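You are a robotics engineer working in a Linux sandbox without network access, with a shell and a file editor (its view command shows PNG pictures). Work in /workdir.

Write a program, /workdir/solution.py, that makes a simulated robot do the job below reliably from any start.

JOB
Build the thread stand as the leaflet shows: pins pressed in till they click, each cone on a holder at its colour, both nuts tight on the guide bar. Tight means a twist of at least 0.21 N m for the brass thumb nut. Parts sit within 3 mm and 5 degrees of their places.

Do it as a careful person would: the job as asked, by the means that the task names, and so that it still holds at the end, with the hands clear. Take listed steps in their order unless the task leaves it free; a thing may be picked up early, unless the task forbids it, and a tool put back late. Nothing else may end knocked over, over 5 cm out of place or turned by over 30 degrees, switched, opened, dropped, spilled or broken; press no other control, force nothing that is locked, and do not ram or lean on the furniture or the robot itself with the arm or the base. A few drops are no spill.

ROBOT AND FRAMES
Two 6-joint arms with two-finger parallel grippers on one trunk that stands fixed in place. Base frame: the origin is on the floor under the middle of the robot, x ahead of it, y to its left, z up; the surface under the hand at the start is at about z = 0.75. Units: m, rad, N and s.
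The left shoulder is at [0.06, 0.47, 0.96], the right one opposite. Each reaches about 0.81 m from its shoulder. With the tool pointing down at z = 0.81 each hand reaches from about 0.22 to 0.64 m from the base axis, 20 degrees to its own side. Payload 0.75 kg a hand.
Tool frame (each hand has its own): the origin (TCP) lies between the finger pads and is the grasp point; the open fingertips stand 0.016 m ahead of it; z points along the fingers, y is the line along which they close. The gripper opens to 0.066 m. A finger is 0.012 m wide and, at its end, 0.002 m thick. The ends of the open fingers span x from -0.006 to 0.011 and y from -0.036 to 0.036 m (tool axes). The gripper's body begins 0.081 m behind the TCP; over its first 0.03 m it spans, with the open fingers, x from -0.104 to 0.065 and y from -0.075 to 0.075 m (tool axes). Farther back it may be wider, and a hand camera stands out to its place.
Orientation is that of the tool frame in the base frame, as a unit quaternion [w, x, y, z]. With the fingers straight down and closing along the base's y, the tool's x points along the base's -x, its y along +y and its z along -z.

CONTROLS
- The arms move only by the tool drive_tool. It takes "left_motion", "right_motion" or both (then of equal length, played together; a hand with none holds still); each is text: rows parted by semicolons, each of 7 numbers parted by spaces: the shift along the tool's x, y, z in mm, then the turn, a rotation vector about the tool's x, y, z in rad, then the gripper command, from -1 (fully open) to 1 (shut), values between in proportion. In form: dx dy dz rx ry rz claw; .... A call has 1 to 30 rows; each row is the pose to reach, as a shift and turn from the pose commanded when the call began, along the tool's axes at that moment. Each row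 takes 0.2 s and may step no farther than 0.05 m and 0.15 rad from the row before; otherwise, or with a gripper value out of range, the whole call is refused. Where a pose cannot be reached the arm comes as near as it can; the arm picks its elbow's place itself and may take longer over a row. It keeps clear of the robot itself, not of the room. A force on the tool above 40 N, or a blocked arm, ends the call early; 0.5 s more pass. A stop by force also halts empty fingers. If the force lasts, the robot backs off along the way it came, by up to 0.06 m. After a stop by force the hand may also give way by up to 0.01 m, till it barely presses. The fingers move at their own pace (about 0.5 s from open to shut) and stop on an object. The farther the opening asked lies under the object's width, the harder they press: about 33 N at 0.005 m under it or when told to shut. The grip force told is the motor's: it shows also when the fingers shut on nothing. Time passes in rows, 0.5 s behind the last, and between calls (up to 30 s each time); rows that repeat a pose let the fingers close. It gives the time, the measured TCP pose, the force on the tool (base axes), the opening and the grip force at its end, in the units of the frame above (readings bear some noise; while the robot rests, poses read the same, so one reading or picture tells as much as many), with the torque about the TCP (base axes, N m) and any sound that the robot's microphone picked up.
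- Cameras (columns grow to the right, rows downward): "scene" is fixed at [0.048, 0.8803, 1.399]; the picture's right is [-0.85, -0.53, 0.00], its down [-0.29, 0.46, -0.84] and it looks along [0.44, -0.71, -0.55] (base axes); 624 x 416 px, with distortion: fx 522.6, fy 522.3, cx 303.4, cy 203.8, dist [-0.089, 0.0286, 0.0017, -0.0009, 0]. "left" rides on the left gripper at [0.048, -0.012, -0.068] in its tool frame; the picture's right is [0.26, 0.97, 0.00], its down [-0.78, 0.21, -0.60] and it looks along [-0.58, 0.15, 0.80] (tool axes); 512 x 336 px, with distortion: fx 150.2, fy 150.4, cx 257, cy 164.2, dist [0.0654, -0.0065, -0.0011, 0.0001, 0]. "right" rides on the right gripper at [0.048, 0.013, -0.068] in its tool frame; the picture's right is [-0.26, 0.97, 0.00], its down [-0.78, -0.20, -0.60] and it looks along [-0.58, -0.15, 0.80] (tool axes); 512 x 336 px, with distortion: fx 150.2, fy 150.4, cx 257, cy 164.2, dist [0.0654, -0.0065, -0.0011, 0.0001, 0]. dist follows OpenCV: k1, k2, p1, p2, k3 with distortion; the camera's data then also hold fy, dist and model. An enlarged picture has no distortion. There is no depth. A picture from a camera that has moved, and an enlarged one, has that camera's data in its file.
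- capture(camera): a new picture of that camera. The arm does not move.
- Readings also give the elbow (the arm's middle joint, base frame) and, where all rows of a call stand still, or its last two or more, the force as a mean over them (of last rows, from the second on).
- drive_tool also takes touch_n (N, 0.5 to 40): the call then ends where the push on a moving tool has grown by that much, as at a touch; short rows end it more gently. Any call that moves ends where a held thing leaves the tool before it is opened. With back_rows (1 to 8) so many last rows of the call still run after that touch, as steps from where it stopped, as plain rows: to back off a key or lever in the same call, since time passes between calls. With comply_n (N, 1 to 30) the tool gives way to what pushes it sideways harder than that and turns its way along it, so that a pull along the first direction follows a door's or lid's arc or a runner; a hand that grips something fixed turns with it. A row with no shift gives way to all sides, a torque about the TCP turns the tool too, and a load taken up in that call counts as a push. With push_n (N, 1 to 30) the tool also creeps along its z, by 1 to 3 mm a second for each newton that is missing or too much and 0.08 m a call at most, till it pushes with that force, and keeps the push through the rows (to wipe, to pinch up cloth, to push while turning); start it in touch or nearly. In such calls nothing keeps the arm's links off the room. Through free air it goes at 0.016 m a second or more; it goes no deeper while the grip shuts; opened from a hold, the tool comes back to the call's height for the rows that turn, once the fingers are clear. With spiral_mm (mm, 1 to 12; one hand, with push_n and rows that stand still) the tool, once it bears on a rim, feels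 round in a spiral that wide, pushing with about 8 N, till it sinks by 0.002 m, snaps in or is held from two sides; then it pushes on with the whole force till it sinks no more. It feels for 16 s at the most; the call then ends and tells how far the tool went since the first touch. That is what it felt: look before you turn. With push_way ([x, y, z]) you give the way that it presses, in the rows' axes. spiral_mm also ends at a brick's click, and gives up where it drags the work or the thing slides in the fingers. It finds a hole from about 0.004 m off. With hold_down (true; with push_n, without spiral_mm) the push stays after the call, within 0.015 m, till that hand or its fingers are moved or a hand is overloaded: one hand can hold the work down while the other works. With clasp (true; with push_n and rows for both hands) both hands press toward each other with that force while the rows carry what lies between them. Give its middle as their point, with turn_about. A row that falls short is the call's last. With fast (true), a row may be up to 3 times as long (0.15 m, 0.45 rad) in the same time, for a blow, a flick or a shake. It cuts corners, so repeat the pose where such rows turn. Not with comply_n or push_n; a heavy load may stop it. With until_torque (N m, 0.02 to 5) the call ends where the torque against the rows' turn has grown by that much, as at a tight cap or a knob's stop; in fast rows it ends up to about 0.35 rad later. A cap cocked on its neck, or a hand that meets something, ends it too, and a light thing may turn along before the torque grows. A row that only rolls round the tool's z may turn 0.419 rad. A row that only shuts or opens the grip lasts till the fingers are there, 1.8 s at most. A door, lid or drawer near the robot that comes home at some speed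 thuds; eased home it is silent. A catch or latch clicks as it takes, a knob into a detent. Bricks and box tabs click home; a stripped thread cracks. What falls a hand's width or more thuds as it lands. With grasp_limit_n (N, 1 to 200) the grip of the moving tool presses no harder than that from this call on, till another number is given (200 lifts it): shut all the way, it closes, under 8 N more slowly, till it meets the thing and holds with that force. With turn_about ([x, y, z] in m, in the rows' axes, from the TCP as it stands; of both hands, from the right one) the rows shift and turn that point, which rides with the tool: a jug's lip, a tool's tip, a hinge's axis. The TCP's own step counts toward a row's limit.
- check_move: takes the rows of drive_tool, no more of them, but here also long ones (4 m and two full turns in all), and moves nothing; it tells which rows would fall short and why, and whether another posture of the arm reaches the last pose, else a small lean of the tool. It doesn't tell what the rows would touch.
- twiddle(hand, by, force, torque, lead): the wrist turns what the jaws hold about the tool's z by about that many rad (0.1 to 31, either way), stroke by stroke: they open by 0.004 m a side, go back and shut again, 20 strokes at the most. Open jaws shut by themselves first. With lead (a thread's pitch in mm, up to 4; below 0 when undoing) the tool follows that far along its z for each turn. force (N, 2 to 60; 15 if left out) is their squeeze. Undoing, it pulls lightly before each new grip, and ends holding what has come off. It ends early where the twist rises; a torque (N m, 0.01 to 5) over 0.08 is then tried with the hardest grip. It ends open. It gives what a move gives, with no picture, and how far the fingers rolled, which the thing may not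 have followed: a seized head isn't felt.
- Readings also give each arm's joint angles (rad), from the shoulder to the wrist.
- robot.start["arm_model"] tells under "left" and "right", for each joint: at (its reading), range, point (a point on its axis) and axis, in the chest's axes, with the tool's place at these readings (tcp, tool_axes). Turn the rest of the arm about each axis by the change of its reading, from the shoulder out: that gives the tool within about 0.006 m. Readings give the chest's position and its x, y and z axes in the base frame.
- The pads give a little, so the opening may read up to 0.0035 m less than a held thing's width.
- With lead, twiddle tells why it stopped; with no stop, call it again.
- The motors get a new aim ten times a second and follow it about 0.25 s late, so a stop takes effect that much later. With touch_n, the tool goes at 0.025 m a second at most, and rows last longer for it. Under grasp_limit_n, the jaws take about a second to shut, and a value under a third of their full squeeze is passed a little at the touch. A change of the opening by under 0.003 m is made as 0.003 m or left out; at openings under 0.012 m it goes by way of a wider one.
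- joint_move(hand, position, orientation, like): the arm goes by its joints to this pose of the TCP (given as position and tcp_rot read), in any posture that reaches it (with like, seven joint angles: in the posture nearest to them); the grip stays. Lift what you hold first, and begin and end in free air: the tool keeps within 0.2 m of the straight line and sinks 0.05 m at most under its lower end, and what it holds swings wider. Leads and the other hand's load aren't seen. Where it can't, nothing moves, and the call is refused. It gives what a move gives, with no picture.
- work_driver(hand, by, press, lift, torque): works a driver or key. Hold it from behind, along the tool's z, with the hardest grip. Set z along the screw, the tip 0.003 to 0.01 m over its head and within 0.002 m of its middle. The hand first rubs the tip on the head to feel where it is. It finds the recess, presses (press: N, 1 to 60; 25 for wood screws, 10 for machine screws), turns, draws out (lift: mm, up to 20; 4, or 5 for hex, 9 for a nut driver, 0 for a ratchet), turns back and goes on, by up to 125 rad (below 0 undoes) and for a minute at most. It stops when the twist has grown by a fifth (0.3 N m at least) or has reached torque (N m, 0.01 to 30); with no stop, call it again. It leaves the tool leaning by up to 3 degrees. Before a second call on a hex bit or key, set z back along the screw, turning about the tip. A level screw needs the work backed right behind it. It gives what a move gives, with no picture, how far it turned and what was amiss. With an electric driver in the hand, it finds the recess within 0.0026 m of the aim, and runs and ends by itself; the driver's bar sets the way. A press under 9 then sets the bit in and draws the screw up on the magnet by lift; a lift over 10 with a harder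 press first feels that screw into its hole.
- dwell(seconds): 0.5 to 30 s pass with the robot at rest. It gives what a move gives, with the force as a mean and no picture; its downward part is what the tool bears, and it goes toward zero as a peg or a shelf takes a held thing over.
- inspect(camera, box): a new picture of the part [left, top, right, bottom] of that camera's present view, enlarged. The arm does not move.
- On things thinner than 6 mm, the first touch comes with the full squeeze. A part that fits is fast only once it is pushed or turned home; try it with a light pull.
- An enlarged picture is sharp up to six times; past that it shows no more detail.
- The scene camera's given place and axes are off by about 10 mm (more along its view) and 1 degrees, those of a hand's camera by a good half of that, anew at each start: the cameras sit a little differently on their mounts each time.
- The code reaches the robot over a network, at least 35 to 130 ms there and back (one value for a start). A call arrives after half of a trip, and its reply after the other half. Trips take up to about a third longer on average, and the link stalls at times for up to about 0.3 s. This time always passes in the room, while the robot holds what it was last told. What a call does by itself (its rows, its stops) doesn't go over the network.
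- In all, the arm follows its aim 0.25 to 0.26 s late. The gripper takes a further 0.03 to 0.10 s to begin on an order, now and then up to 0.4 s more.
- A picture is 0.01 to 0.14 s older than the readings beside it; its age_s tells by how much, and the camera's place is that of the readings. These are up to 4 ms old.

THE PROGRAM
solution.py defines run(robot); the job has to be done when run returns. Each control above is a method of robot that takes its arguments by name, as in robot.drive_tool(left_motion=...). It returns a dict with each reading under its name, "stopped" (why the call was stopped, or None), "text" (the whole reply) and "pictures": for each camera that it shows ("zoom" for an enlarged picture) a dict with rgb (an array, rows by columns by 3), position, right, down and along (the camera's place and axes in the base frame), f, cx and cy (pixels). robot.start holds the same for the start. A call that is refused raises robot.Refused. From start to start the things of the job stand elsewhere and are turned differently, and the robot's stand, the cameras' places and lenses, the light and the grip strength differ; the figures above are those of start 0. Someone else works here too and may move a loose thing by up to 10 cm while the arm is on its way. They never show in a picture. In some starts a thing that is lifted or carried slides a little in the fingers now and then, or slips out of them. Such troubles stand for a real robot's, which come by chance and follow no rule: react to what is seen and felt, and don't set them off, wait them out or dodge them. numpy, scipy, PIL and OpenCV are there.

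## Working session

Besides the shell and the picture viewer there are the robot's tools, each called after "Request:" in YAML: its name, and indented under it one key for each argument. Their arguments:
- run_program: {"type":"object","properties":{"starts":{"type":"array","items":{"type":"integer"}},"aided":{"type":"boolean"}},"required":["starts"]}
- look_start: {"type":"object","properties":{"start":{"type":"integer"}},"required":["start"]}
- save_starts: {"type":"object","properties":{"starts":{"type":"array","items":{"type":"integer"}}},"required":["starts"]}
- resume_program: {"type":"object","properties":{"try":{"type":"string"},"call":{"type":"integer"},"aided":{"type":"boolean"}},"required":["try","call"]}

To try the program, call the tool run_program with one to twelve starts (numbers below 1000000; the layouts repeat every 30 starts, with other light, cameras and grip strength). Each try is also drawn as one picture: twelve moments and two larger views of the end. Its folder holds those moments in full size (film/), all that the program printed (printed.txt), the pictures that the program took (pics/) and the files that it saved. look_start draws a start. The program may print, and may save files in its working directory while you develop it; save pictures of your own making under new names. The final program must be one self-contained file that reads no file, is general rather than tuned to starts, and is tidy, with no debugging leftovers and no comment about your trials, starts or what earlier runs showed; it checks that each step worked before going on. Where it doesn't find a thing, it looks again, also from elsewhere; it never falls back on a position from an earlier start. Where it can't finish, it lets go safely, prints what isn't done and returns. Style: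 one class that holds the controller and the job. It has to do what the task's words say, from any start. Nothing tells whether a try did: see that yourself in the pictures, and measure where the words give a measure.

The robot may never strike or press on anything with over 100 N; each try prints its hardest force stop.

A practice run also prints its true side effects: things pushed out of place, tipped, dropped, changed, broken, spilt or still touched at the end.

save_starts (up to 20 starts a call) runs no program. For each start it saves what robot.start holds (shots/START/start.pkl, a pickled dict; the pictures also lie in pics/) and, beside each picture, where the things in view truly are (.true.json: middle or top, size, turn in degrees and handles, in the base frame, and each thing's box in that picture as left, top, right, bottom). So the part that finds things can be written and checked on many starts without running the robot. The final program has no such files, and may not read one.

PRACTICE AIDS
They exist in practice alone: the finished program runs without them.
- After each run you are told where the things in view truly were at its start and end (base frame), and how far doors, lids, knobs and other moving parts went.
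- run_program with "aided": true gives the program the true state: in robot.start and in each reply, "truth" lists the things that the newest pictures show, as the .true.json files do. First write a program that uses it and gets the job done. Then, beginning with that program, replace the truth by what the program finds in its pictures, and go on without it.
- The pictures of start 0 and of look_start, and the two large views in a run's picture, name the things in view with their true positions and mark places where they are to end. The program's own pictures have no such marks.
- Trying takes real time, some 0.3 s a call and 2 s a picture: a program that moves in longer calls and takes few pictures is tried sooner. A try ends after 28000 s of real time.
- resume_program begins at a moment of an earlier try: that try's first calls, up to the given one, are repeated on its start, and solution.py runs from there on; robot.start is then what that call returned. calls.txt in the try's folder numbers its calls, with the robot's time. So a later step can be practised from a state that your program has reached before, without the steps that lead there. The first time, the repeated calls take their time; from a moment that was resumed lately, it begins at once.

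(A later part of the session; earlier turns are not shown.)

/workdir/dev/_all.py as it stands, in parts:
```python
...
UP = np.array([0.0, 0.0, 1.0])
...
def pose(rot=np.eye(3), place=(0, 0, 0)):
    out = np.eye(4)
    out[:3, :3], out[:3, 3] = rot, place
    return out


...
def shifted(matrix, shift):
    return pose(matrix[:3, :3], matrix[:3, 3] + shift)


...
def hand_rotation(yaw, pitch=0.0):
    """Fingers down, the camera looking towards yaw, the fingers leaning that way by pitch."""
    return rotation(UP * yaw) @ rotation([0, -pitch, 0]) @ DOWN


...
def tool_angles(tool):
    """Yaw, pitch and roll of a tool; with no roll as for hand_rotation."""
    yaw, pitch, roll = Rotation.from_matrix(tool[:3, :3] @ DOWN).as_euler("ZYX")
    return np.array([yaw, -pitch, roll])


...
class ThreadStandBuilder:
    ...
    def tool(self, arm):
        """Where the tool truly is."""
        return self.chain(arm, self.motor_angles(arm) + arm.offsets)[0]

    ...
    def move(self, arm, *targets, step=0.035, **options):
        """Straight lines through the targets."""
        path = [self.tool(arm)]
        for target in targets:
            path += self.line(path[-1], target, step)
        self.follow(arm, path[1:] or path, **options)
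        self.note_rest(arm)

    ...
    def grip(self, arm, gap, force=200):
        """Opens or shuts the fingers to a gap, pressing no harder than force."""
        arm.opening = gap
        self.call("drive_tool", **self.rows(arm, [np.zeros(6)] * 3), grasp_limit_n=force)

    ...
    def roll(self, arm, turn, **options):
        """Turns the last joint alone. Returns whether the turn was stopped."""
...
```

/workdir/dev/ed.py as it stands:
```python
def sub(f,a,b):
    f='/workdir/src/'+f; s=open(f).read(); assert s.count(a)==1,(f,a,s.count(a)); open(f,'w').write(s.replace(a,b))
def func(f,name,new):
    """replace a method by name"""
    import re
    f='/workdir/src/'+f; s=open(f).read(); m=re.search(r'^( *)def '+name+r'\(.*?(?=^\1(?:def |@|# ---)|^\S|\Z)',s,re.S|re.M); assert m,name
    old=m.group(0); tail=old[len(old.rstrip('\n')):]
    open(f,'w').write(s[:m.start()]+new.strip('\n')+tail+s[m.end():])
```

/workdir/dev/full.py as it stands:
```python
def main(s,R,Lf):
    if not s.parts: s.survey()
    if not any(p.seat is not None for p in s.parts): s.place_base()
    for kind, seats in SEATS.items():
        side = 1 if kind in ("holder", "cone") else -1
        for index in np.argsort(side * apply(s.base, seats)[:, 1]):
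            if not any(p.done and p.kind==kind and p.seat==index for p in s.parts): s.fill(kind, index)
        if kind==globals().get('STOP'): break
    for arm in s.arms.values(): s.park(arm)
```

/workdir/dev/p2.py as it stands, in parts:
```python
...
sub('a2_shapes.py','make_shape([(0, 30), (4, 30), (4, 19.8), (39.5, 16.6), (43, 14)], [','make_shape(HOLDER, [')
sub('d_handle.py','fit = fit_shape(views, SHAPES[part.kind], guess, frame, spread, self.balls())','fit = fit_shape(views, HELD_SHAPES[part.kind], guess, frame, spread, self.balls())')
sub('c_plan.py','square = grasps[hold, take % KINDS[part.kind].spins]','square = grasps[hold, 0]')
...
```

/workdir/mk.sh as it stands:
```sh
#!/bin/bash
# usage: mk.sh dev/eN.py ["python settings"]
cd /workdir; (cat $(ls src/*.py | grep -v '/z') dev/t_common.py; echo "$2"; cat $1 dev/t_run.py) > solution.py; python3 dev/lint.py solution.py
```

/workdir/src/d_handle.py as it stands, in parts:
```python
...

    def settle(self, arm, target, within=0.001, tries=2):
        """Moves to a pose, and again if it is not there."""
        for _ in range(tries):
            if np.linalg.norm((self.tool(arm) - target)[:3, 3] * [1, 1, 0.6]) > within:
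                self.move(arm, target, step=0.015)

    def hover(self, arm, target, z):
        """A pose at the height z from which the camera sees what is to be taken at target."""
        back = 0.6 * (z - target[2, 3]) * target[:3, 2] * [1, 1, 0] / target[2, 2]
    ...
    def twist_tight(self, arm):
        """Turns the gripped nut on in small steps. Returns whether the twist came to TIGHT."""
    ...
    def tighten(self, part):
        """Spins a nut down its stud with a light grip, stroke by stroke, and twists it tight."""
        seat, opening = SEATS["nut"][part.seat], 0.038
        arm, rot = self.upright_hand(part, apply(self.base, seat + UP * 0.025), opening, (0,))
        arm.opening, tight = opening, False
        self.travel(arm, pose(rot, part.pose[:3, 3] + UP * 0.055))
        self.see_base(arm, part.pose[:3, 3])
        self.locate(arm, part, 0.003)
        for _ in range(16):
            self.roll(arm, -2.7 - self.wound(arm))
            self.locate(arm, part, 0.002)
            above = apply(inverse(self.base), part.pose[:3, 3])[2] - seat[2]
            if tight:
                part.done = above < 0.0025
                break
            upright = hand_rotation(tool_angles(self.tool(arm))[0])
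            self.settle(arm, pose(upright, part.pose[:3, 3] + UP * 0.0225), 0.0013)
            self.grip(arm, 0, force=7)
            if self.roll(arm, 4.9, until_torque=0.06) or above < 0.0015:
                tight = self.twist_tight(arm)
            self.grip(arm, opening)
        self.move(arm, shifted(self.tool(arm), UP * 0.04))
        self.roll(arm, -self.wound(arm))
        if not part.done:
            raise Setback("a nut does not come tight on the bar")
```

```bash
cd /workdir && awk '$1>=1087 && $1<=1152' runs/052_start63/log.txt | sed 's/; the commanded.*//' | cut -c1-125
```

```text
1087 c731   TIGHT False 0.04 -1.06
1088 c732     grip [417.0 -196.9 986.3] F [-1 -1 1] gap 0.0384
1090 c734       #264 nut [412.9 -191.2 961.4] ax [-0.2 0.3] yaw 95 sh 0.94 mv [-0.5 -0.3 -0.2]
1090 c735     move err [1.3 1.2 2.3] [0.3 -0.6 0.6] F [3 3 2] gap 0.0384
1091 c736     move err [-0.5 1.0 2.4] [0.2 -0.0 0.2] F [-2 -2 -1] gap 0.0384
1093 c737     grip [413.1 -191.1 986.3] F [-2 -2 -0] gap 0.0266
1100 c739     grip [411.5 -189.8 985.8] F [-3 -2 0] gap 0.0251
1104 c744   TIGHT False 0.05 2.44
1105 c745     grip [412.1 -190.3 985.4] F [-2 -2 -2] gap 0.038
1108 c747       #265 nut [413.4 -192.2 960.5] ax [-0.1 0.1] yaw 95 sh 0.85 mv [0.6 -1.0 -0.9]
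1109 c748     move err [0.2 1.5 2.5] [0.0 -0.2 0.1] F [3 2 1] gap 0.038
1110 c749     move err [0.5 1.6 4.6] [0.5 -0.7 0.1] F [7 6 2] gap 0.038
1112 c750     grip [413.2 -191.7 987.5] F [3 2 0] gap 0.0274
1117 c752     grip [410.0 -185.3 987.7] F [0 4 -0] gap 0.0219
1128 c766   TIGHT False 0.22 2.80
1129 c767     grip [415.6 -190.8 988.6] F [5 4 -0] gap 0.038
1133 c769       #266 nut [414.0 -193.0 959.8] ax [-0.1 -0.1] yaw 95 sh 0.89 mv [0.6 -0.8 -0.8]
1134 c770     move err [0.1 -1.2 3.5] [0.2 -0.5 0.0] F [0 2 3] gap 0.038
1135 c771     move err [1.2 0.5 2.5] [0.3 -0.4 0.0] F [-5 -4 -1] gap 0.038
1137 c772     grip [416.9 -192.6 985.8] F [-3 -3 0] gap 0.026
1138 c773    reply drive_tool ['stopped in row 3 (right hand): the held thing left the tool
1140 c774     grip [423.1 -201.5 985.9] F [-1 -1 2] gap 0.0156
1145 c780    reply drive_tool ['stopped in row 1 (right hand): the held thing left the tool
1145 c780   TIGHT False 0.0 -1.52
1146 c781     grip [425.6 -205.1 986.2] F [-3 -2 -1] gap 0.038
1147 c783       #267 nut [410.2 -193.5 960.2] ax [-0.8 -0.0] yaw 95 sh 0.88 mv [-3.8 -0.5 0.4]
1149 c784     move err [11.3 -9.8 9.8] [0.8 -1.7 -2.2] F [13 5 -2] gap 0.038
1150 c785     move err [-8.5 6.2 0.2] [-0.5 0.5 1.7] F [2 -2 2] gap 0.0384
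1152 c786     grip [403.4 -192.9 980.5] F [1 -3 4] gap 0.0264
```

```bash
cd /workdir && for f in runs/*/log.txt; do awk -v f=$f '/ADVANCE/{a=$4} /left the tool|slipped from/{ if($0!~/Setback a move/) print f, a, $1, $2, substr($0, index($0,$3), 90)}' $f; done | cut -c1-170; echo; for f in runs/*/log.txt; do c=$(grep -c ' LEG ' $f); [ $c -gt 5 ] && echo -n "${f:5:12}:$c "; done; echo; grep -l 'thud' runs/*/log.txt
```

```text
runs/038_start32/log.txt  108 c45 reply drive_tool ['stopped in row 17 (left hand): the held thing left the tool; the comman
runs/038_start36/log.txt  110 c45 reply drive_tool ['stopped in row 15 (left hand): the held thing left the tool; the comman
runs/044_start115/log.txt cone 520 c331 reply drive_tool ['heard: thud', 'stopped in row 8 (left hand): the held thing left the to
runs/044_start30/log.txt bar 1062 c756 reply drive_tool ['stops so far: 1, the hardest at 40 N', 'stopped in row 6 (right hand): 
runs/044_start30/log.txt bar 1068 c757 !! Setback the bar has slipped from the fingers
runs/044_start33/log.txt  114 c45 reply drive_tool ['stopped in row 11 (left hand): the held thing left the tool; the comman
runs/044_start71/log.txt  110 c45 reply drive_tool ['stopped in row 13 (right hand): the held thing left the tool; the comma
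runs/047_start115/log.txt cone 577 c385 reply drive_tool ['stopped in row 5 (left hand): the held thing left the tool; the command
runs/047_start115/log.txt cone 715 c488 reply drive_tool ['heard: thud', 'stopped in row 7 (left hand): the held thing left the to
runs/047_start115/log.txt cone 769 c526 reply drive_tool ['stopped in row 4 (left hand): the held thing left the tool; the command
runs/047_start115/log.txt nut 1228 c847 reply drive_tool ['stopped in row 4 (right hand): the held thing left the tool; the comman
runs/047_start71/log.txt  108 c47 reply drive_tool ['stopped in row 16 (right hand): the held thing left the tool; the comma
runs/052_start63/log.txt nut 1138 c773 reply drive_tool ['stopped in row 3 (right hand): the held thing left the tool; the comman
runs/052_start63/log.txt nut 1145 c780 reply drive_tool ['stopped in row 1 (right hand): the held thing left the tool; the comman
runs/052_start63/log.txt nut 1154 c787 reply drive_tool ['stopped in row 3 (right hand): the held thing left the tool; the comman

037_start18/:9 038_start32/:22 038_start36/:16 038_start45/:30 038_start48/:28 044_start115:22 044_start30/:20 044_start33/:29 044_start37/:28 044_start58/:16 044_start71/:27 047_start115:30 047_start63/:25 047_start72/:17 052_start63/:14 
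runs/038_start45/log.txt
runs/044_start115/log.txt
runs/047_start115/log.txt
```

```bash
cd /workdir && grep -B6 -A8 'left the tool' runs/047_start115/log.txt | sed 's/; the commanded.*//' | cut -c1-140 | head -52; grep -B3 -A2 'thud' runs/038_start45/log.txt | cut -c1-150 | head -20
```

```text
569 c379       #167 cone [289.4 312.7 758.1] ax [-0.1 0.1] yaw 2 sh 0.94 n 190 st 0.6 mv [1.1 1.7 -1.3]
571 c380     move err [-1.5 -0.5 1.6] [-0.0 0.0 -0.2] F [0 -1 2] gap 0.0636
572 c381     move err [-0.9 -0.0 -0.1] [-0.1 0.2 -0.1] F [-3 2 1] gap 0.0636
573 c382     grip [289.4 311.5 842.2] F [-2 3 0] gap 0.0406
575 c383     move err [0.4 1.1 0.9] [0.2 -0.0 0.4] F [0 -0 -5] gap 0.0406
575 c384       #168 cone [290.0 313.0 789.6] ax [-0.3 0.4] yaw -1 sh 0.86 n 142 st 1.3 mv [-0.1 -0.0 0.4]
577 c385    reply drive_tool ['stopped in row 5 (left hand): the held thing left the tool
577 c385 !! Setback a move was cut short: stopped in row 5 (left hand): the held thing left the tool
577 c385   LOSE cone yellow None [289.3 312.7 758.1] ax [-0.1 0.1] yaw -0
578 c386     grip [293.2 308.5 948.5] F [0 -1 -0] gap 0.02
580 c387     move err [-0.1 -2.0 2.7] [-0.7 0.1 -0.1] F [1 -0 -4] gap 0.02
582 c388     grip [292.8 306.9 1032.9] F [-0 -0 -3] gap 0.0658
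585 c389     travel left [0.271 0.312 0.980] [23 6 -0] err [-0.5 -0.8 1.3] [-0.3 -0.1 0.3] F [4 -3 -0] gap 0.0658
591 c391     travel left [0.306 0.328 0.980] [-92 6 0] err [0.9 -0.2 1.1] [-0.4 -0.0 0.7] F [-1 -0 -0] gap 0.0658
591 c392   FIND cone yellow ['[271.7 380.2 778.1] ax [-3.4 57.0] yaw -87']
591 c392 ADVANCE cone 1
--
707 c482       #206 cone [359.0 372.7 754.6] ax [-0.2 10.8] yaw 97 sh 0.92 n 181 st 0.4 mv [-0.4 -0.7 -0.7]
709 c483     move err [-1.2 -0.7 -0.8] [0.0 -0.2 0.0] F [1 1 3] gap 0.0641
710 c484     move err [-0.6 0.0 -0.6] [-0.1 0.1 0.0] F [-5 1 -0] gap 0.0641
711 c485     grip [358.5 388.5 836.7] F [-4 1 1] gap 0.0427
712 c486     move err [-0.4 0.6 1.5] [0.2 -0.2 -0.0] F [0 0 -5] gap 0.0427
712 c487       #207 cone [358.7 373.7 787.0] ax [-1.1 11.0] yaw 95 sh 0.90 n 140 st 1.7 mv [0.2 0.3 0.8]
715 c488    reply drive_tool ['heard: thud', 'stopped in row 7 (left hand): the held thing left the tool
715 c488 !! Setback a move was cut short: stopped in row 7 (left hand): the held thing left the tool
715 c488   LOSE cone blue None [359.0 372.7 754.6] ax [-0.2 10.7] yaw 95
716 c489     grip [361.0 383.3 960.2] F [-1 0 0] gap 0.02
718 c490     move err [1.4 -0.4 5.3] [-0.1 -0.8 -0.2] F [1 0 -4] gap 0.02
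720 c491     grip [362.8 383.0 1048.0] F [3 -0 -1] gap 0.066
722 c492     travel left [0.338 0.380 0.980] [41 6 -0] err [0.8 1.0 1.9] [-0.0 -0.4 0.2] F [6 -2 1] gap 0.066
728 c494     travel left [0.367 0.405 0.980] [-73 6 0] err [1.1 1.1 0.9] [-0.2 -0.4 0.1] F [-6 1 -2] gap 0.066
728 c495   FIND cone blue ['[274.3 459.9 777.0] ax [-43.8 -36.4] yaw 40']
728 c495 ADVANCE cone 3
--
763 c521       #220 cone [481.1 123.9 777.8] ax [-40.9 -39.7] yaw 44 sh 0.91 n 142 st 0.5 mv [0.1 0.2 -0.5]
763 c521       #221 cone [481.1 123.9 777.9] ax [-40.9 -39.7] yaw 17 sh 0.91 n 142 st 0.7 mv [0.1 0.2 -0.5]
765 c522     move err [1.0 0.4 -0.9] [0.2 0.2 0.0] F [1 -1 2] gap 0.0644
766 c523     move err [0.7 0.8 -1.7] [0.3 0.1 0.0] F [4 -5 -4] gap 0.0644
766 c524     move err [0.7 -0.9 1.0] [-0.2 -0.2 0.0] F [8 -8 -4] gap 0.0644
768 c525     grip [429.5 73.5 771.1] F [6 -6 -1] gap 0.0391
769 c526    reply drive_tool ['stopped in row 4 (left hand): the held thing left the tool
769 c526 !! Setback a move was cut short: stopped in row 4 (left hand): the held thing left the tool
769 c526   LOSE cone blue None [481.1 123.9 777.8] ax [-40.9 -39.7] yaw 44
771 c527     grip [428.0 69.1 810.7] F [0 -1 0] gap 0.02
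773 c528     move err [-3.3 3.1 -14.3] [0.9 0.9 -0.3] F [1 -1 -4] gap 0.02
774 c529     grip [424.5 72.2 878.5] F [0 -0 -3] gap 0.0656
776 c530     travel left [0.407 0.078 0.980] [10 6 -0] err [2.5 0.3 -0.8] [0.2 0.0 0.4] F [1 -1 -4] gap 0.0656
782 c532     travel left [0.431 0.098 0.980] [-105 6 0] err [3.1 -0.5 8.0] [-0.6 -0.6 -0.1] F [3 -2 -1] gap 0.0656
782 c533   FIND cone blue ['[480.5 121.2 776.0] ax [-40.4 -40.4] yaw 45']
782 c533 ADVANCE cone 3
--
1222 c840     travel right [0.306 -0.335 0.896] [30 -0 0] err [-1.3 -1.1 -1.8] [-0.2 -0.3 0.1] F [-0 0 3] gap 0.046
676 c479       #210 mast [341.6 212.3 763.3] ax [0.1 -0.0] yaw -1 sh 0.77 n 78 st 0.8 mv [-0.7 -0.0 0.2]
677 c480     move err [-0.2 -0.0 -0.1] [0.0 -0.2 0.0] F [1 4 25] gap 0.0133
678 c481     grip [325.3 213.9 889.5] F [1 0 6] gap 0.0363
680 c482    reply drive_tool ['heard: thud']
680 c482     move err [-6.5 -0.4 -14.7] [1.2 2.3 0.1] F [0 -1 -4] gap 0.0363
680 c483       #211 base n 67 sh 0.96 mv [-0.2 -0.4 0.0 0.2 -0.3 -0.3]
```

```bash
cd /workdir/dev && cat > p3.py <<'EOF'
from ed import *
func('d_handle.py','settle','''
    def settle(self, arm, target, within=0.001, tries=2):
        """Moves to a pose, and again if it is not there, then aiming a little past it."""
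        for again in range(tries):
            off = (self.tool(arm) - target)[:3, 3]
            if np.linalg.norm(off * [1, 1, 0.6]) > within:
                self.move(arm, shifted(target, -0.4 * bool(again) * np.clip(off, -0.004, 0.004)), step=0.015)
''')
sub('d_handle.py','''            upright = hand_rotation(tool_angles(self.tool(arm))[0])
            self.settle(arm, pose(upright, part.pose[:3, 3] + UP * 0.0225), 0.0013)
            self.grip(arm, 0, force=7)
            if self.roll(arm, 4.9, until_torque=0.06) or above < 0.0015:
                tight = self.twist_tight(arm)
            self.grip(arm, opening)
''','''            centre(0.0013)
            self.grip(arm, 0, force=7)
            if self.roll(arm, 4.9, until_torque=0.06) or above < 0.0015:
                tight = self.twist_tight(arm)
            self.grip(arm, opening)
            centre(0.004)
''')
sub('d_handle.py','''        arm.opening, tight = opening, False
''','''        arm.opening, tight = opening, False

        def centre(within):
            self.settle(arm, pose(hand_rotation(tool_angles(self.tool(arm))[0]), part.pose[:3, 3] + UP * 0.021), within, 3)

''')
EOF
python3 p3.py; cd ..; ./mk.sh dev/full.py
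```

```text
ok 2154 lines
```

Request:
run_program:
  starts: [120,127,134,140,145,148]

```text
start 120: the program ran to its end; ended at 1214 s after 801 calls; force stops 0; side effects: none; picture: runs/053_start120/film.png
truly, at the start (base frame, m): thread stand base middle [0.552, 0.068, 0.778], turned 83.0 degrees; cone holder middle [0.352, 0.316, 0.779], turned -89.0 degrees; red thread cone middle [0.51, 0.409, 0.811], turned -89.0 degrees; cone holder middle [0.432, 0.317, 0.779], turned -89.0 degrees; yellow thread cone middle [0.35, 0.406, 0.811], turned -89.0 degrees; cone holder middle [0.512, 0.319, 0.779], turned -89.0 degrees; green thread cone middle [0.581, 0.538, 0.772], turned 10.0 degrees; cone holder middle [0.598, 0.295, 0.779], turned 15.0 degrees; blue thread cone middle [0.504, 0.512, 0.803], turned -177.0 degrees; square mast middle [0.417, -0.32, 0.861], turned -91.0 degrees; square mast middle [0.417, -0.384, 0.861], turned -91.0 degrees; thread guide bar middle [0.312, -0.255, 0.772], turned -91.0 degrees; spool pin middle [0.419, -0.124, 0.8], turned -91.0 degrees; spool pin middle [0.419, -0.169, 0.8], turned -91.0 degrees; spool pin middle [0.419, -0.214, 0.8], turned -91.0 degrees; spool pin middle [0.418, -0.259, 0.8], turned -91.0 degrees
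truly, at the end (base frame, m): thread stand base middle [0.335, 0.079, 0.778], turned 91.0 degrees; cone holder middle [0.348, 0.115, 0.787], turned -59.0 degrees; red thread cone middle [0.349, -0.031, 0.823], turned -150.0 degrees; cone holder middle [0.349, 0.043, 0.787], turned -128.0 degrees; yellow thread cone middle [0.349, 0.043, 0.823], turned -130.0 degrees; cone holder middle [0.347, 0.187, 0.787], turned -43.0 degrees; green thread cone middle [0.348, 0.115, 0.823], turned 37.0 degrees; cone holder middle [0.349, -0.03, 0.787], turned -73.0 degrees; blue thread cone middle [0.348, 0.188, 0.823], turned 140.0 degrees; square mast middle [0.29, -0.057, 0.869], turned 1.0 degrees; square mast middle [0.287, 0.213, 0.869], turned -90.0 degrees; thread guide bar middle [0.288, 0.079, 0.956], turned 91.0 degrees; brass thumb nut middle [0.287, 0.213, 0.968], turned -142.0 degrees; brass thumb nut middle [0.29, -0.057, 0.968], turned -119.0 degrees; thread cone board middle [0.471, 0.363, 0.754], turned -89.0 degrees; mast board middle [0.367, -0.256, 0.768], turned -91.0 degrees
564 c364 !! Setback a cone is not where it was
done [4, 4, 4, 2, 1, 2] wall 1798 cpu 60 sim 1214.0

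start 127: the program ran to its end; ended at 1263 s after 869 calls; force stops 0; side effects: none; picture: runs/053_start127/film.png
truly, at the start (base frame, m): thread stand base middle [0.475, -0.05, 0.778], turned -91.0 degrees; cone holder middle [0.24, 0.175, 0.779], turned -90.0 degrees; red thread cone middle [0.409, 0.376, 0.803], turned -52.0 degrees; cone holder middle [0.32, 0.175, 0.779], turned -90.0 degrees; yellow thread cone middle [0.24, 0.265, 0.811], turned -90.0 degrees; cone holder middle [0.4, 0.175, 0.779], turned -90.0 degrees; green thread cone middle [0.499, 0.35, 0.803], turned 66.0 degrees; cone holder middle [0.48, 0.175, 0.779], turned -90.0 degrees; blue thread cone middle [0.334, 0.395, 0.772], turned -14.0 degrees; square mast middle [0.327, -0.486, 0.861], turned -93.0 degrees; square mast middle [0.324, -0.55, 0.861], turned -93.0 degrees; thread guide bar middle [0.225, -0.416, 0.772], turned -93.0 degrees; spool pin middle [0.338, -0.29, 0.8], turned -93.0 degrees; spool pin middle [0.335, -0.335, 0.8], turned -93.0 degrees; spool pin middle [0.333, -0.38, 0.8], turned -93.0 degrees; spool pin middle [0.331, -0.425, 0.8], turned -93.0 degrees
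truly, at the end (base frame, m): thread stand base middle [0.358, -0.067, 0.778], turned -79.0 degrees; cone holder middle [0.325, 0.036, 0.787], turned 3.0 degrees; red thread cone middle [0.326, 0.036, 0.823], turned -101.0 degrees; cone holder middle [0.365, -0.176, 0.787], turned 5.0 degrees; yellow thread cone middle [0.339, -0.034, 0.823], turned -63.0 degrees; cone holder middle [0.339, -0.034, 0.787], turned -117.0 degrees; green thread cone middle [0.351, -0.106, 0.823], turned 34.0 degrees; cone holder middle [0.352, -0.104, 0.787], turned -139.0 degrees; blue thread cone middle [0.365, -0.176, 0.823], turned -162.0 degrees; square mast middle [0.379, 0.074, 0.869], turned 100.0 degrees; square mast middle [0.429, -0.191, 0.869], turned -81.0 degrees; thread guide bar middle [0.404, -0.058, 0.956], turned -79.0 degrees; brass thumb nut middle [0.379, 0.074, 0.968], turned 63.0 degrees; brass thumb nut middle [0.429, -0.191, 0.968], turned 71.0 degrees; mast board middle [0.281, -0.419, 0.768], turned -93.0 degrees; thread cone board middle [0.36, 0.22, 0.754], turned -90.0 degrees
484 c332 !! Setback a move was cut short: stopped in row 4 (left hand): the held thing left the tool; the commanded pose is now the measured one
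484 c332 !! Setback a cone does not come up with the fingers
583 c397 !! Setback a move was cut short: stopped in row 5 (left hand): the held thing left the tool; the commanded pose is now the measured one
834 c614 !! Setback a move was cut short: out of reach
1073 c759 !! Setback a nut is not where it was
done [4, 4, 4, 2, 1, 2] wall 1803 cpu 69 sim 1262.6

start 134: the program ran to its end; ended at 129 s after 55 calls; force stops 0; side effects: none; picture: runs/053_start134/film.png
truly, at the start (base frame, m): thread stand base middle [0.449, -0.09, 0.778], turned -1.0 degrees; cone holder middle [0.34, 0.175, 0.779], turned -90.0 degrees; red thread cone middle [0.53, 0.299, 0.811], turned 1.0 degrees; cone holder middle [0.42, 0.175, 0.779], turned -90.0 degrees; yellow thread cone middle [0.446, 0.362, 0.803], turned -59.0 degrees; cone holder middle [0.5, 0.175, 0.779], turned -90.0 degrees; green thread cone middle [0.614, 0.333, 0.807], turned 8.0 degrees; cone holder middle [0.627, 0.171, 0.778], turned 177.0 degrees; blue thread cone middle [0.42, 0.265, 0.811], turned -90.0 degrees; square mast middle [0.404, -0.472, 0.861], turned -91.0 degrees; square mast middle [0.403, -0.536, 0.861], turned -91.0 degrees; thread guide bar middle [0.298, -0.407, 0.772], turned -91.0 degrees; spool pin middle [0.406, -0.276, 0.8], turned -91.0 degrees; spool pin middle [0.405, -0.321, 0.8], turned -91.0 degrees; spool pin middle [0.405, -0.366, 0.8], turned -91.0 degrees; spool pin middle [0.404, -0.411, 0.8], turned -91.0 degrees
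truly, at the end (base frame, m): thread stand base middle [0.45, -0.089, 0.778], turned -1.0 degrees; cone holder middle [0.34, 0.175, 0.779], turned -90.0 degrees; red thread cone middle [0.53, 0.299, 0.811], turned 1.0 degrees; cone holder middle [0.42, 0.175, 0.779], turned -90.0 degrees; yellow thread cone middle [0.446, 0.362, 0.803], turned -59.0 degrees; cone holder middle [0.5, 0.175, 0.779], turned -90.0 degrees; green thread cone middle [0.614, 0.333, 0.807], turned 8.0 degrees; cone holder middle [0.627, 0.171, 0.778], turned 177.0 degrees; blue thread cone middle [0.42, 0.265, 0.811], turned -90.0 degrees; square mast middle [0.404, -0.472, 0.861], turned -91.0 degrees; square mast middle [0.403, -0.536, 0.861], turned -91.0 degrees; thread guide bar middle [0.298, -0.407, 0.772], turned -91.0 degrees; spool pin middle [0.406, -0.276, 0.8], turned -91.0 degrees; spool pin middle [0.405, -0.321, 0.8], turned -91.0 degrees; spool pin middle [0.405, -0.366, 0.8], turned -91.0 degrees; spool pin middle [0.404, -0.411, 0.8], turned -91.0 degrees
122 c50 !! Setback a move was cut short: out of reach
124 c52 !! Setback a move was cut short: out of reach
128 c55 !! Setback a move was cut short: out of reach
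Setback('a move was cut short: out of reach')
done [0, 0, 0, 0, 0, 0] wall 183 cpu 29 sim 128.5

start 140: the program ran to its end; ended at 706 s after 415 calls; force stops 0; side effects: none; picture: runs/053_start140/film.png
truly, at the start (base frame, m): thread stand base middle [0.382, 0.028, 0.778], turned 106.0 degrees; cone holder middle [0.24, 0.275, 0.779], turned -90.0 degrees; red thread cone middle [0.404, 0.479, 0.803], turned 161.0 degrees; cone holder middle [0.32, 0.275, 0.779], turned -90.0 degrees; yellow thread cone middle [0.24, 0.365, 0.811], turned -90.0 degrees; cone holder middle [0.403, 0.307, 0.779], turned -4.0 degrees; green thread cone middle [0.506, 0.358, 0.811], turned 171.0 degrees; cone holder middle [0.483, 0.247, 0.779], turned 95.0 degrees; blue thread cone middle [0.314, 0.475, 0.803], turned 135.0 degrees; square mast middle [0.323, -0.385, 0.861], turned -92.0 degrees; square mast middle [0.32, -0.449, 0.861], turned -92.0 degrees; thread guide bar middle [0.219, -0.317, 0.772], turned -92.0 degrees; spool pin middle [0.33, -0.189, 0.8], turned -92.0 degrees; spool pin middle [0.328, -0.234, 0.8], turned -92.0 degrees; spool pin middle [0.327, -0.279, 0.8], turned -92.0 degrees; spool pin middle [0.325, -0.324, 0.8], turned -92.0 degrees
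truly, at the end (base frame, m): thread stand base middle [0.36, -0.005, 0.778], turned 128.0 degrees; cone holder middle [0.387, 0.131, 0.771], turned -16.0 degrees; red thread cone middle [0.404, 0.479, 0.803], turned 161.0 degrees; cone holder middle [0.348, 0.031, 0.787], turned -96.0 degrees; yellow thread cone middle [0.24, 0.365, 0.811], turned -90.0 degrees; cone holder middle [0.393, -0.025, 0.787], turned -116.0 degrees; green thread cone middle [0.506, 0.358, 0.811], turned 171.0 degrees; cone holder middle [0.436, -0.083, 0.787], turned 74.0 degrees; blue thread cone middle [0.314, 0.475, 0.803], turned 135.0 degrees; square mast middle [0.323, -0.385, 0.861], turned -92.0 degrees; square mast middle [0.32, -0.449, 0.861], turned -92.0 degrees; thread guide bar middle [0.219, -0.317, 0.772], turned -92.0 degrees; spool pin middle [0.304, 0.088, 0.796], turned -106.0 degrees; spool pin middle [0.349, 0.032, 0.796], turned -124.0 degrees; spool pin middle [0.393, -0.025, 0.796], turned 40.0 degrees; spool pin middle [0.436, -0.083, 0.796], turned 85.0 degrees
473 c322 !! Setback a move was cut short: stopped in row 22 (left hand): the held thing left the tool; the commanded pose is now the measured one
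486 c329 !! Setback a holder is out of reach
504 c336 !! Setback a holder is out of reach
522 c343 !! Setback a holder is out of reach
540 c350 !! Setback a holder is out of reach
558 c357 !! Setback a holder is out of reach
576 c364 !! Setback a holder is out of reach
594 c371 !! Setback a holder is out of reach
612 c378 !! Setback a holder is out of reach
630 c385 !! Setback a holder is out of reach
648 c392 !! Setback a holder is out of reach
666 c399 !! Setback a holder is out of reach
683 c406 !! Setback a holder is out of reach
702 c413 !! Setback a holder is out of reach
706 c415 !! Unfinished a holder could not be fitted
Unfinished('a holder could not be fitted')
done [4, 3, 0, 0, 0, 0] wall 766 cpu 56 sim 706.3

start 145: the program ran to its end; ended at 1103 s after 785 calls; force stops 0; side effects: none; picture: runs/053_start145/film.png
truly, at the start (base frame, m): thread stand base middle [0.397, -0.018, 0.778], turned 141.0 degrees; cone holder middle [0.29, 0.225, 0.779], turned -90.0 degrees; red thread cone middle [0.45, 0.315, 0.811], turned -90.0 degrees; cone holder middle [0.37, 0.225, 0.779], turned -90.0 degrees; yellow thread cone middle [0.29, 0.315, 0.811], turned -90.0 degrees; cone holder middle [0.45, 0.225, 0.779], turned -90.0 degrees; green thread cone middle [0.537, 0.401, 0.803], turned -115.0 degrees; cone holder middle [0.579, 0.22, 0.778], turned 82.0 degrees; blue thread cone middle [0.359, 0.385, 0.807], turned -1.0 degrees; square mast middle [0.371, -0.43, 0.861], turned -92.0 degrees; square mast middle [0.369, -0.494, 0.861], turned -92.0 degrees; thread guide bar middle [0.268, -0.363, 0.772], turned -92.0 degrees; spool pin middle [0.378, -0.234, 0.8], turned -92.0 degrees; spool pin middle [0.377, -0.279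, 0.8], turned -92.0 degrees; spool pin middle [0.375, -0.324, 0.8], turned -92.0 degrees; spool pin middle [0.373, -0.369, 0.8], turned -92.0 degrees
truly, at the end (base frame, m): thread stand base middle [0.388, -0.051, 0.778], turned 142.0 degrees; cone holder middle [0.481, -0.108, 0.787], turned -14.0 degrees; red thread cone middle [0.48, -0.107, 0.823], turned 123.0 degrees; cone holder middle [0.368, -0.018, 0.787], turned 178.0 degrees; yellow thread cone middle [0.424, -0.064, 0.823], turned 156.0 degrees; cone holder middle [0.311, 0.026, 0.787], turned -67.0 degrees; green thread cone middle [0.368, -0.018, 0.823], turned -159.0 degrees; cone holder middle [0.424, -0.063, 0.787], turned 2.0 degrees; blue thread cone middle [0.311, 0.026, 0.823], turned -132.0 degrees; square mast middle [0.465, -0.171, 0.869], turned -38.0 degrees; square mast middle [0.253, -0.004, 0.869], turned -129.0 degrees; thread guide bar middle [0.359, -0.088, 0.956], turned -38.0 degrees; brass thumb nut middle [0.253, -0.004, 0.968], turned -45.0 degrees; brass thumb nut middle [0.464, -0.171, 0.968], turned -162.0 degrees; mast board middle [0.323, -0.365, 0.768], turned -92.0 degrees; thread cone board middle [0.41, 0.27, 0.754], turned -90.0 degrees
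795 c586 !! Setback a nut lies otherwise than it seemed
948 c687 !! Setback a nut is not where it was
done [4, 4, 4, 2, 1, 2] wall 1602 cpu 65 sim 1102.9

start 148: the program ran to its end; ended at 1328 s after 1019 calls; force stops 0; side effects: none; picture: runs/053_start148/film.png
truly, at the start (base frame, m): thread stand base middle [0.367, -0.053, 0.778], turned -60.0 degrees; cone holder middle [0.24, 0.175, 0.779], turned -90.0 degrees; red thread cone middle [0.429, 0.341, 0.803], turned -177.0 degrees; cone holder middle [0.32, 0.175, 0.779], turned -90.0 degrees; yellow thread cone middle [0.24, 0.265, 0.811], turned -90.0 degrees; cone holder middle [0.4, 0.175, 0.779], turned -90.0 degrees; green thread cone middle [0.48, 0.265, 0.811], turned -90.0 degrees; cone holder middle [0.48, 0.175, 0.779], turned -90.0 degrees; blue thread cone middle [0.383, 0.391, 0.772], turned 156.0 degrees; square mast middle [0.347, -0.494, 0.861], turned -91.0 degrees; square mast middle [0.346, -0.558, 0.861], turned -91.0 degrees; thread guide bar middle [0.243, -0.428, 0.772], turned -91.0 degrees; spool pin middle [0.352, -0.298, 0.8], turned -91.0 degrees; spool pin middle [0.351, -0.343, 0.8], turned -91.0 degrees; spool pin middle [0.35, -0.388, 0.8], turned -91.0 degrees; spool pin middle [0.349, -0.433, 0.8], turned -91.0 degrees
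truly, at the end (base frame, m): thread stand base middle [0.263, -0.063, 0.778], turned -92.0 degrees; cone holder middle [0.247, -0.17, 0.787], turned -47.0 degrees; red thread cone middle [0.252, 0.045, 0.823], turned 140.0 degrees; cone holder middle [0.251, -0.026, 0.787], turned -121.0 degrees; yellow thread cone middle [0.251, -0.026, 0.823], turned -120.0 degrees; cone holder middle [0.249, -0.099, 0.787], turned -161.0 degrees; green thread cone middle [0.248, -0.099, 0.823], turned -141.0 degrees; cone holder middle [0.253, 0.046, 0.787], turned -122.0 degrees; blue thread cone middle [0.246, -0.17, 0.823], turned 63.0 degrees; square mast middle [0.315, 0.071, 0.869], turned 88.0 degrees; square mast middle [0.307, -0.199, 0.869], turned -2.0 degrees; thread guide bar middle [0.312, -0.065, 0.956], turned -91.0 degrees; brass thumb nut middle [0.316, 0.07, 0.968], turned 2.0 degrees; brass thumb nut middle [0.308, -0.199, 0.968], turned -167.0 degrees; mast board middle [0.299, -0.429, 0.768], turned -91.0 degrees; thread cone board middle [0.36, 0.22, 0.754], turned -90.0 degrees
367 c244 !! Setback a move was cut short: out of reach
385 c255 !! Setback a move was cut short: out of reach
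1011 c768 !! Setback a nut does not come tight on the bar
1120 c874 !! Setback a nut is not where it was
1169 c915 !! Setback a nut is not where it was
done [4, 4, 4, 2, 1, 2] wall 2182 cpu 63 sim 1328.1
```

```bash
cd /workdir && tail -32 runs/053_start134/log.txt | grep -v '^ \|^Trace' | cut -c1-330 | head -26
```

```text
<run_path>.Setback: a move was cut short: out of reach
```

```bash
cd /workdir && grep -h -B3 'Setback a move was cut short: out of reach' runs/053_start148/log.txt runs/053_start127/log.txt | cut -c1-330; grep -h -B3 'nut is not where\|nut lies other\|cone is not where\|not come tight' runs/053_*/log.txt | cut -c1-130
```

```text
365 c243       #71 holder [245.2 177.2 757.3] ax [-0.3 -0.1] yaw 0 sh 0.98 mv [-0.7 0.3 -0.2]
365 c243       #72 holder [245.2 177.2 757.3] ax [-0.4 -0.1] yaw 4 sh 0.98 mv [-0.7 0.3 -0.1]
367 c244    reply drive_tool ["right hand out of reach, approached as far as the arm can: row 5 (row 5: the arm would meet the robot's body; short by 0.004 m and 0.0 rad)"]
367 c244 !! Setback a move was cut short: out of reach
--
383 c254       #75 holder [243.0 175.5 759.8] ax [-0.6 -0.6] yaw 0 sh 0.91 mv [0.2 -0.3 -0.6]
383 c254       #76 holder [243.0 175.5 759.8] ax [-0.6 -0.7] yaw -1 sh 0.90 mv [0.2 -0.3 -0.6]
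385 c255    reply drive_tool ["left hand out of reach, approached as far as the arm can: row 5 (row 5: the arm would meet the robot's body; short by 0.004 m and 0.0 rad)"]
385 c255 !! Setback a move was cut short: out of reach
--
832 c612     move err [-0.7 0.3 -0.6] [0.2 -0.1 0.2] F [-0 1 3] gap 0.0364
832 c613       #224 bar [222.7 -418.3 765.2] ax [0.1 0.5] yaw -93 sh 0.87 mv [0.1 0.3 -0.7]
834 c614    reply drive_tool ["right hand out of reach, approached as far as the arm can: row 6 (row 6: the arm would meet the robot's body; short by 0.004 m and 0.0 rad)"]
834 c614 !! Setback a move was cut short: out of reach
564 c364       #139 cone [555.2 587.9 789.9] ax [25.1 -49.4] yaw 118 sh 0.39 mv [2.4 -2.6 1.9]
564 c364       #140 cone [559.3 597.7 790.0] ax [18.4 -52.3] yaw 124 sh 0.40 mv [6.5 7.2 1.9]
564 c364   LOSE cone green None [552.8 590.5 788.1] ax [27.1 -48.5] yaw 119
564 c364 !! Setback a cone is not where it was
--
1073 c757     travel right [0.276 -0.430 0.896] [12 -0 0] err [-0.8 0.9 0.1] [0.1 0.0 0.3] F [1 -0 2] gap 0.0461
1073 c759       #255 nut [281.3 -427.0 758.4] ax [0.1 -0.0] yaw -93 sh 0.24 mv [5.1 2.8 0.4]
1073 c759   LOSE nut yellow None [276.1 -429.8 758.0] ax [0.0 0.0] yaw -93
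1073 c759 !! Setback a nut is not where it was
--
793 c584       #211 nut [331.4 -334.0 757.8] ax [0.2 -0.0] yaw -93 sh 0.91 mv [16.2 -16.2 -0.2]
795 c585     move err [-1.2 -0.8 -0.6] [-0.1 0.3 -0.3] F [-0 1 3] gap 0.046
795 c586       #212 nut [331.2 -334.4 757.6] ax [0.3 -0.2] yaw -92 sh 0.94 mv [-0.2 -0.4 -0.2]
795 c586 !! Setback a nut lies otherwise than it seemed
--
948 c685     travel right [0.312 -0.378 0.896] [12 -0 0] err [-1.2 -2.6 1.5] [-0.3 0.2 -0.3] F [4 1 -1] gap 0.046
948 c687       #231 nut [318.6 -381.7 757.0] ax [0.1 -0.1] yaw -93 sh 0.31 mv [6.4 -3.9 -1.0]
948 c687   LOSE nut yellow None [312.1 -377.8 758.0] ax [0.0 0.0] yaw -93
948 c687 !! Setback a nut is not where it was
--
1006 c765   TIGHT False -0.05 -1.80
1008 c766     grip [307.8 68.3 983.8] F [0 -2 1] gap 0.0382
1009 c767     move err [0.8 0.7 8.4] [-1.1 -0.7 0.2] F [-0 0 -4] gap 0.0382
1011 c768 !! Setback a nut does not come tight on the bar
--
1119 c872     move err [-6.0 -7.1 7.8] [-1.4 -0.4 -1.3] F [-8 -3 8] gap 0.0363
1120 c874       #236 nut [318.3 70.6 958.0] ax [0.5 -0.8] yaw 89 sh 0.53 mv [8.5 -0.5 -3.8]
1120 c874   LOSE nut yellow 0 [309.8 71.1 961.8] ax [-0.2 -0.5] yaw 90
1120 c874 !! Setback a nut is not where it was
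--
1169 c913     travel right [0.301 -0.440 0.896] [14 -0 0] err [-0.8 -1.3 -0.2] [-0.3 0.0 -0.0] F [-0 0 2] gap 0.0462
1169 c915       #242 nut [306.2 -434.0 758.4] ax [0.1 -0.1] yaw -91 sh 0.20 mv [5.4 5.9 0.4]
1169 c915   LOSE nut yellow None [300.7 -439.9 758.0] ax [0.0 0.0] yaw -91
1169 c915 !! Setback a nut is not where it was
```

```bash
cd /workdir && awk '/STATION/{f=1} f' runs/053_start134/log.txt | cut -c1-260 | head -24; echo; awk '$1>=870 && $1<=1012' runs/053_start148/log.txt | grep -v 'move err' | sed 's/; the commanded.*//' | cut -c1-120 | head -70
```

```text
75 c36 STATION [410.0 -70.0 750.0] ax [0.0 0.0] yaw -69 ['[-1 10 0]', '[-1 40 -0]']
102 c37     travel right [0.370 -0.420 1.080] [6 17 0] err [1.1 -0.5 0.9] [-0.0 -0.4 -0.1] F [2 1 -2] gap 0.066
106 c38     travel left [0.301 -0.040 0.896] [-1 10 0] err [-2.1 0.7 0.2] [-0.3 0.1 -0.1] F [-4 10 -1] gap 0.054
106 c39       #11 base n 173 sh 0.91 mv [0.3 0.8 0.4 -0.3 0.2 -0.2]
108 c40     move err [-1.7 0.4 0.6] [-0.1 0.2 0.0] F [1 -1 3] gap 0.054
108 c41       #12 base n 173 sh 0.94 mv [0.2 0.4 0.3 -0.3 0.2 0.0]
110 c42     move err [-2.8 2.4 -3.4] [0.8 0.4 0.1] F [-3 5 1] gap 0.054
111 c43     grip [308.7 -38.8 793.1] F [-3 6 3] gap 0.0279
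115 c44     travel right [0.532 -0.044 0.896] [-1 40 -0] err [-1.4 -0.4 -0.6] [-0.2 -0.1 0.1] F [-6 -8 -0] gap 0.054
115 c45       #13 base n 107 sh 1.00 mv [0.5 -0.4 -0.0 0.3 -0.2 0.2]
117 c46     move err [0.9 -2.3 0.7] [0.0 0.1 -0.0] F [-7 -7 2] gap 0.054
117 c47       #14 base n 105 sh 1.00 mv [-0.3 -0.2 -0.2 0.2 -0.2 0.0]
119 c48     move err [-0.9 1.0 0.2] [0.2 -0.2 0.1] F [-8 -8 2] gap 0.054
121 c49     grip [581.8 -45.5 796.8] F [-5 -5 4] gap 0.0279
122 c50    reply drive_tool ['left hand out of reach, approached as far as the arm can: row 1 (row 1: the arm would meet the other arm; short by 0.019 m and 0.052 rad)', 'right hand out of reach, approached as far as the arm can: row 1 (row 1: the arm would me
122 c50 !! Setback a move was cut short: out of reach
123 c51     grip [309.2 -38.6 793.0] F [-1 3 1] gap 0.048
124 c52    reply drive_tool ['left hand out of reach, approached as far as the arm can: row 1 (row 1: the arm would meet the other arm; short by 0.025 m and 0.035 rad)']
124 c52 !! Setback a move was cut short: out of reach
125 c53     grip [582.0 -44.6 796.9] F [-3 -3 2] gap 0.048
127 c54     move err [2.1 2.3 -12.5] [-0.2 0.2 0.7] F [8 8 -3] gap 0.048
128 c55    reply drive_tool ['left hand out of reach, approached as far as the arm can: row 4 (row 4: the arm would meet the other arm; short by 0.012 m and 0.0 rad)']
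128 c55 !! Setback a move was cut short: out of reach
128 c55 Traceback (most recent call last):

870 c634       #217 nut [309.1 70.6 963.2] ax [-0.3 -0.8] yaw 91 sh 0.91 mv [-0.3 -0.4 -0.7]
873 c636     grip [308.3 70.8 984.7] F [4 -7 0] gap 0.0267
878 c638     grip [307.9 71.3 985.0] F [4 -5 -0] gap 0.0376
881 c640       #218 nut [309.1 70.9 962.4] ax [-0.3 -0.8] yaw 91 sh 0.91 mv [-0.0 0.4 -0.8]
885 c643     grip [307.6 71.8 983.9] F [4 -7 1] gap 0.0266
889 c645     grip [307.8 72.4 984.1] F [4 -6 0] gap 0.0379
892 c647       #219 nut [309.4 70.8 961.7] ax [-0.3 -0.6] yaw 92 sh 0.88 mv [0.3 -0.2 -0.7]
896 c650     grip [309.5 67.7 982.7] F [-2 3 1] gap 0.026
897 c651    reply drive_tool ['stopped in row 3 (left hand): the torque grew by the amount asked
898 c652     grip [304.4 62.5 983.1] F [1 -5 1] gap 0.0193
906 c663   TIGHT False -0.02 -1.95
908 c664     grip [309.0 66.0 983.4] F [-0 -1 1] gap 0.0384
910 c668       #220 nut [309.2 70.7 961.6] ax [-0.4 -0.7] yaw 93 sh 0.90 mv [-0.2 -0.1 -0.1]
913 c670     grip [309.2 70.2 985.8] F [1 -2 -2] gap 0.0274
914 c671    reply drive_tool ['stopped in row 4 (left hand): the torque grew by the amount asked
916 c672     grip [302.2 64.0 986.8] F [-1 -3 -0] gap 0.0187
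918 c675    reply drive_tool ['stopped in row 1 (left hand): the held thing left the tool
920 c677   TIGHT False 0.0 -1.90
921 c678     grip [298.1 59.8 988.6] F [0 -1 0] gap 0.0379
924 c681       #221 nut [309.2 71.1 961.7] ax [-0.3 -0.6] yaw 94 sh 0.89 mv [-0.0 0.4 0.1]
928 c685     grip [307.9 71.4 983.5] F [-1 2 -0] gap 0.0274
929 c686    reply drive_tool ['stopped in row 3 (left hand): the torque grew by the amount asked
930 c687     grip [301.3 64.3 983.9] F [1 -6 1] gap 0.0199
937 c694    reply drive_tool ['stopped in row 1 (left hand): the held thing left the tool
937 c694   TIGHT False -0.01 -1.87
938 c695     grip [297.3 61.3 985.8] F [-0 0 -1] gap 0.0379
940 c698       #222 nut [309.0 70.9 961.9] ax [-0.3 -0.5] yaw 93 sh 0.85 mv [-0.2 -0.2 0.1]
945 c702     grip [309.0 70.3 984.1] F [1 -1 1] gap 0.0276
946 c703    reply drive_tool ['stopped in row 3 (left hand): the torque grew by the amount asked
947 c704     grip [301.7 64.2 984.2] F [-1 -3 -1] gap 0.0193
952 c709   TIGHT False -0.02 -1.81
953 c710     grip [307.9 68.0 985.0] F [0 -2 1] gap 0.0379
954 c712       #223 nut [309.0 71.1 961.6] ax [-0.2 -0.6] yaw 93 sh 0.89 mv [0.0 0.2 -0.3]
958 c716     grip [308.7 71.4 983.4] F [-2 3 -1] gap 0.0276
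960 c717    reply drive_tool ['stopped in row 3 (left hand): the torque grew by the amount asked
961 c718     grip [300.8 64.6 984.2] F [-1 -2 -1] gap 0.0193
966 c723    reply drive_tool ['stopped in row 1 (left hand): the held thing left the tool
966 c723   TIGHT False -0.02 -1.85
967 c724     grip [296.6 60.1 985.2] F [-0 1 -0] gap 0.0379
970 c727       #224 nut [309.1 70.9 961.6] ax [-0.3 -0.5] yaw 93 sh 0.83 mv [0.1 -0.2 -0.0]
974 c731     grip [308.8 71.6 983.9] F [0 0 1] gap 0.0278
975 c732    reply drive_tool ['stopped in row 3 (left hand): the torque grew by the amount asked
976 c733     grip [301.5 65.8 983.9] F [0 -5 -0] gap 0.0204
980 c738   TIGHT False -0.12 -1.86
982 c739     grip [308.7 71.6 984.2] F [0 -1 1] gap 0.0376
983 c741       #225 nut [309.0 70.9 961.9] ax [-0.3 -0.5] yaw 92 sh 0.87 mv [-0.1 -0.1 0.3]
985 c742     grip [308.7 71.5 984.1] F [0 -1 1] gap 0.0278
986 c743    reply drive_tool ['stopped in row 3 (left hand): the torque grew by the amount asked
988 c744     grip [308.2 71.5 984.1] F [-2 3 0] gap 0.0268
994 c752   TIGHT False 0.05 -1.72
995 c753     grip [307.9 72.0 984.2] F [-2 3 -2] gap 0.0384
996 c755       #226 nut [309.4 71.1 961.7] ax [-0.3 -0.5] yaw 92 sh 0.87 mv [0.4 0.2 -0.1]
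1000 c758     grip [309.4 71.1 982.9] F [1 -2 1] gap 0.0276
1001 c759    reply drive_tool ['stopped in row 3 (left hand): the torque grew by the amount asked
1002 c760     grip [301.5 64.4 983.2] F [-0 -3 1] gap 0.0192
1006 c765   TIGHT False -0.05 -1.80
1008 c766     grip [307.8 68.3 983.8] F [0 -2 1] gap 0.0382
1011 c768 !! Setback a nut does not come tight on the bar
1012 c769     grip [309.1 69.2 1037.6] F [-2 3 -3] gap 0.0582
```

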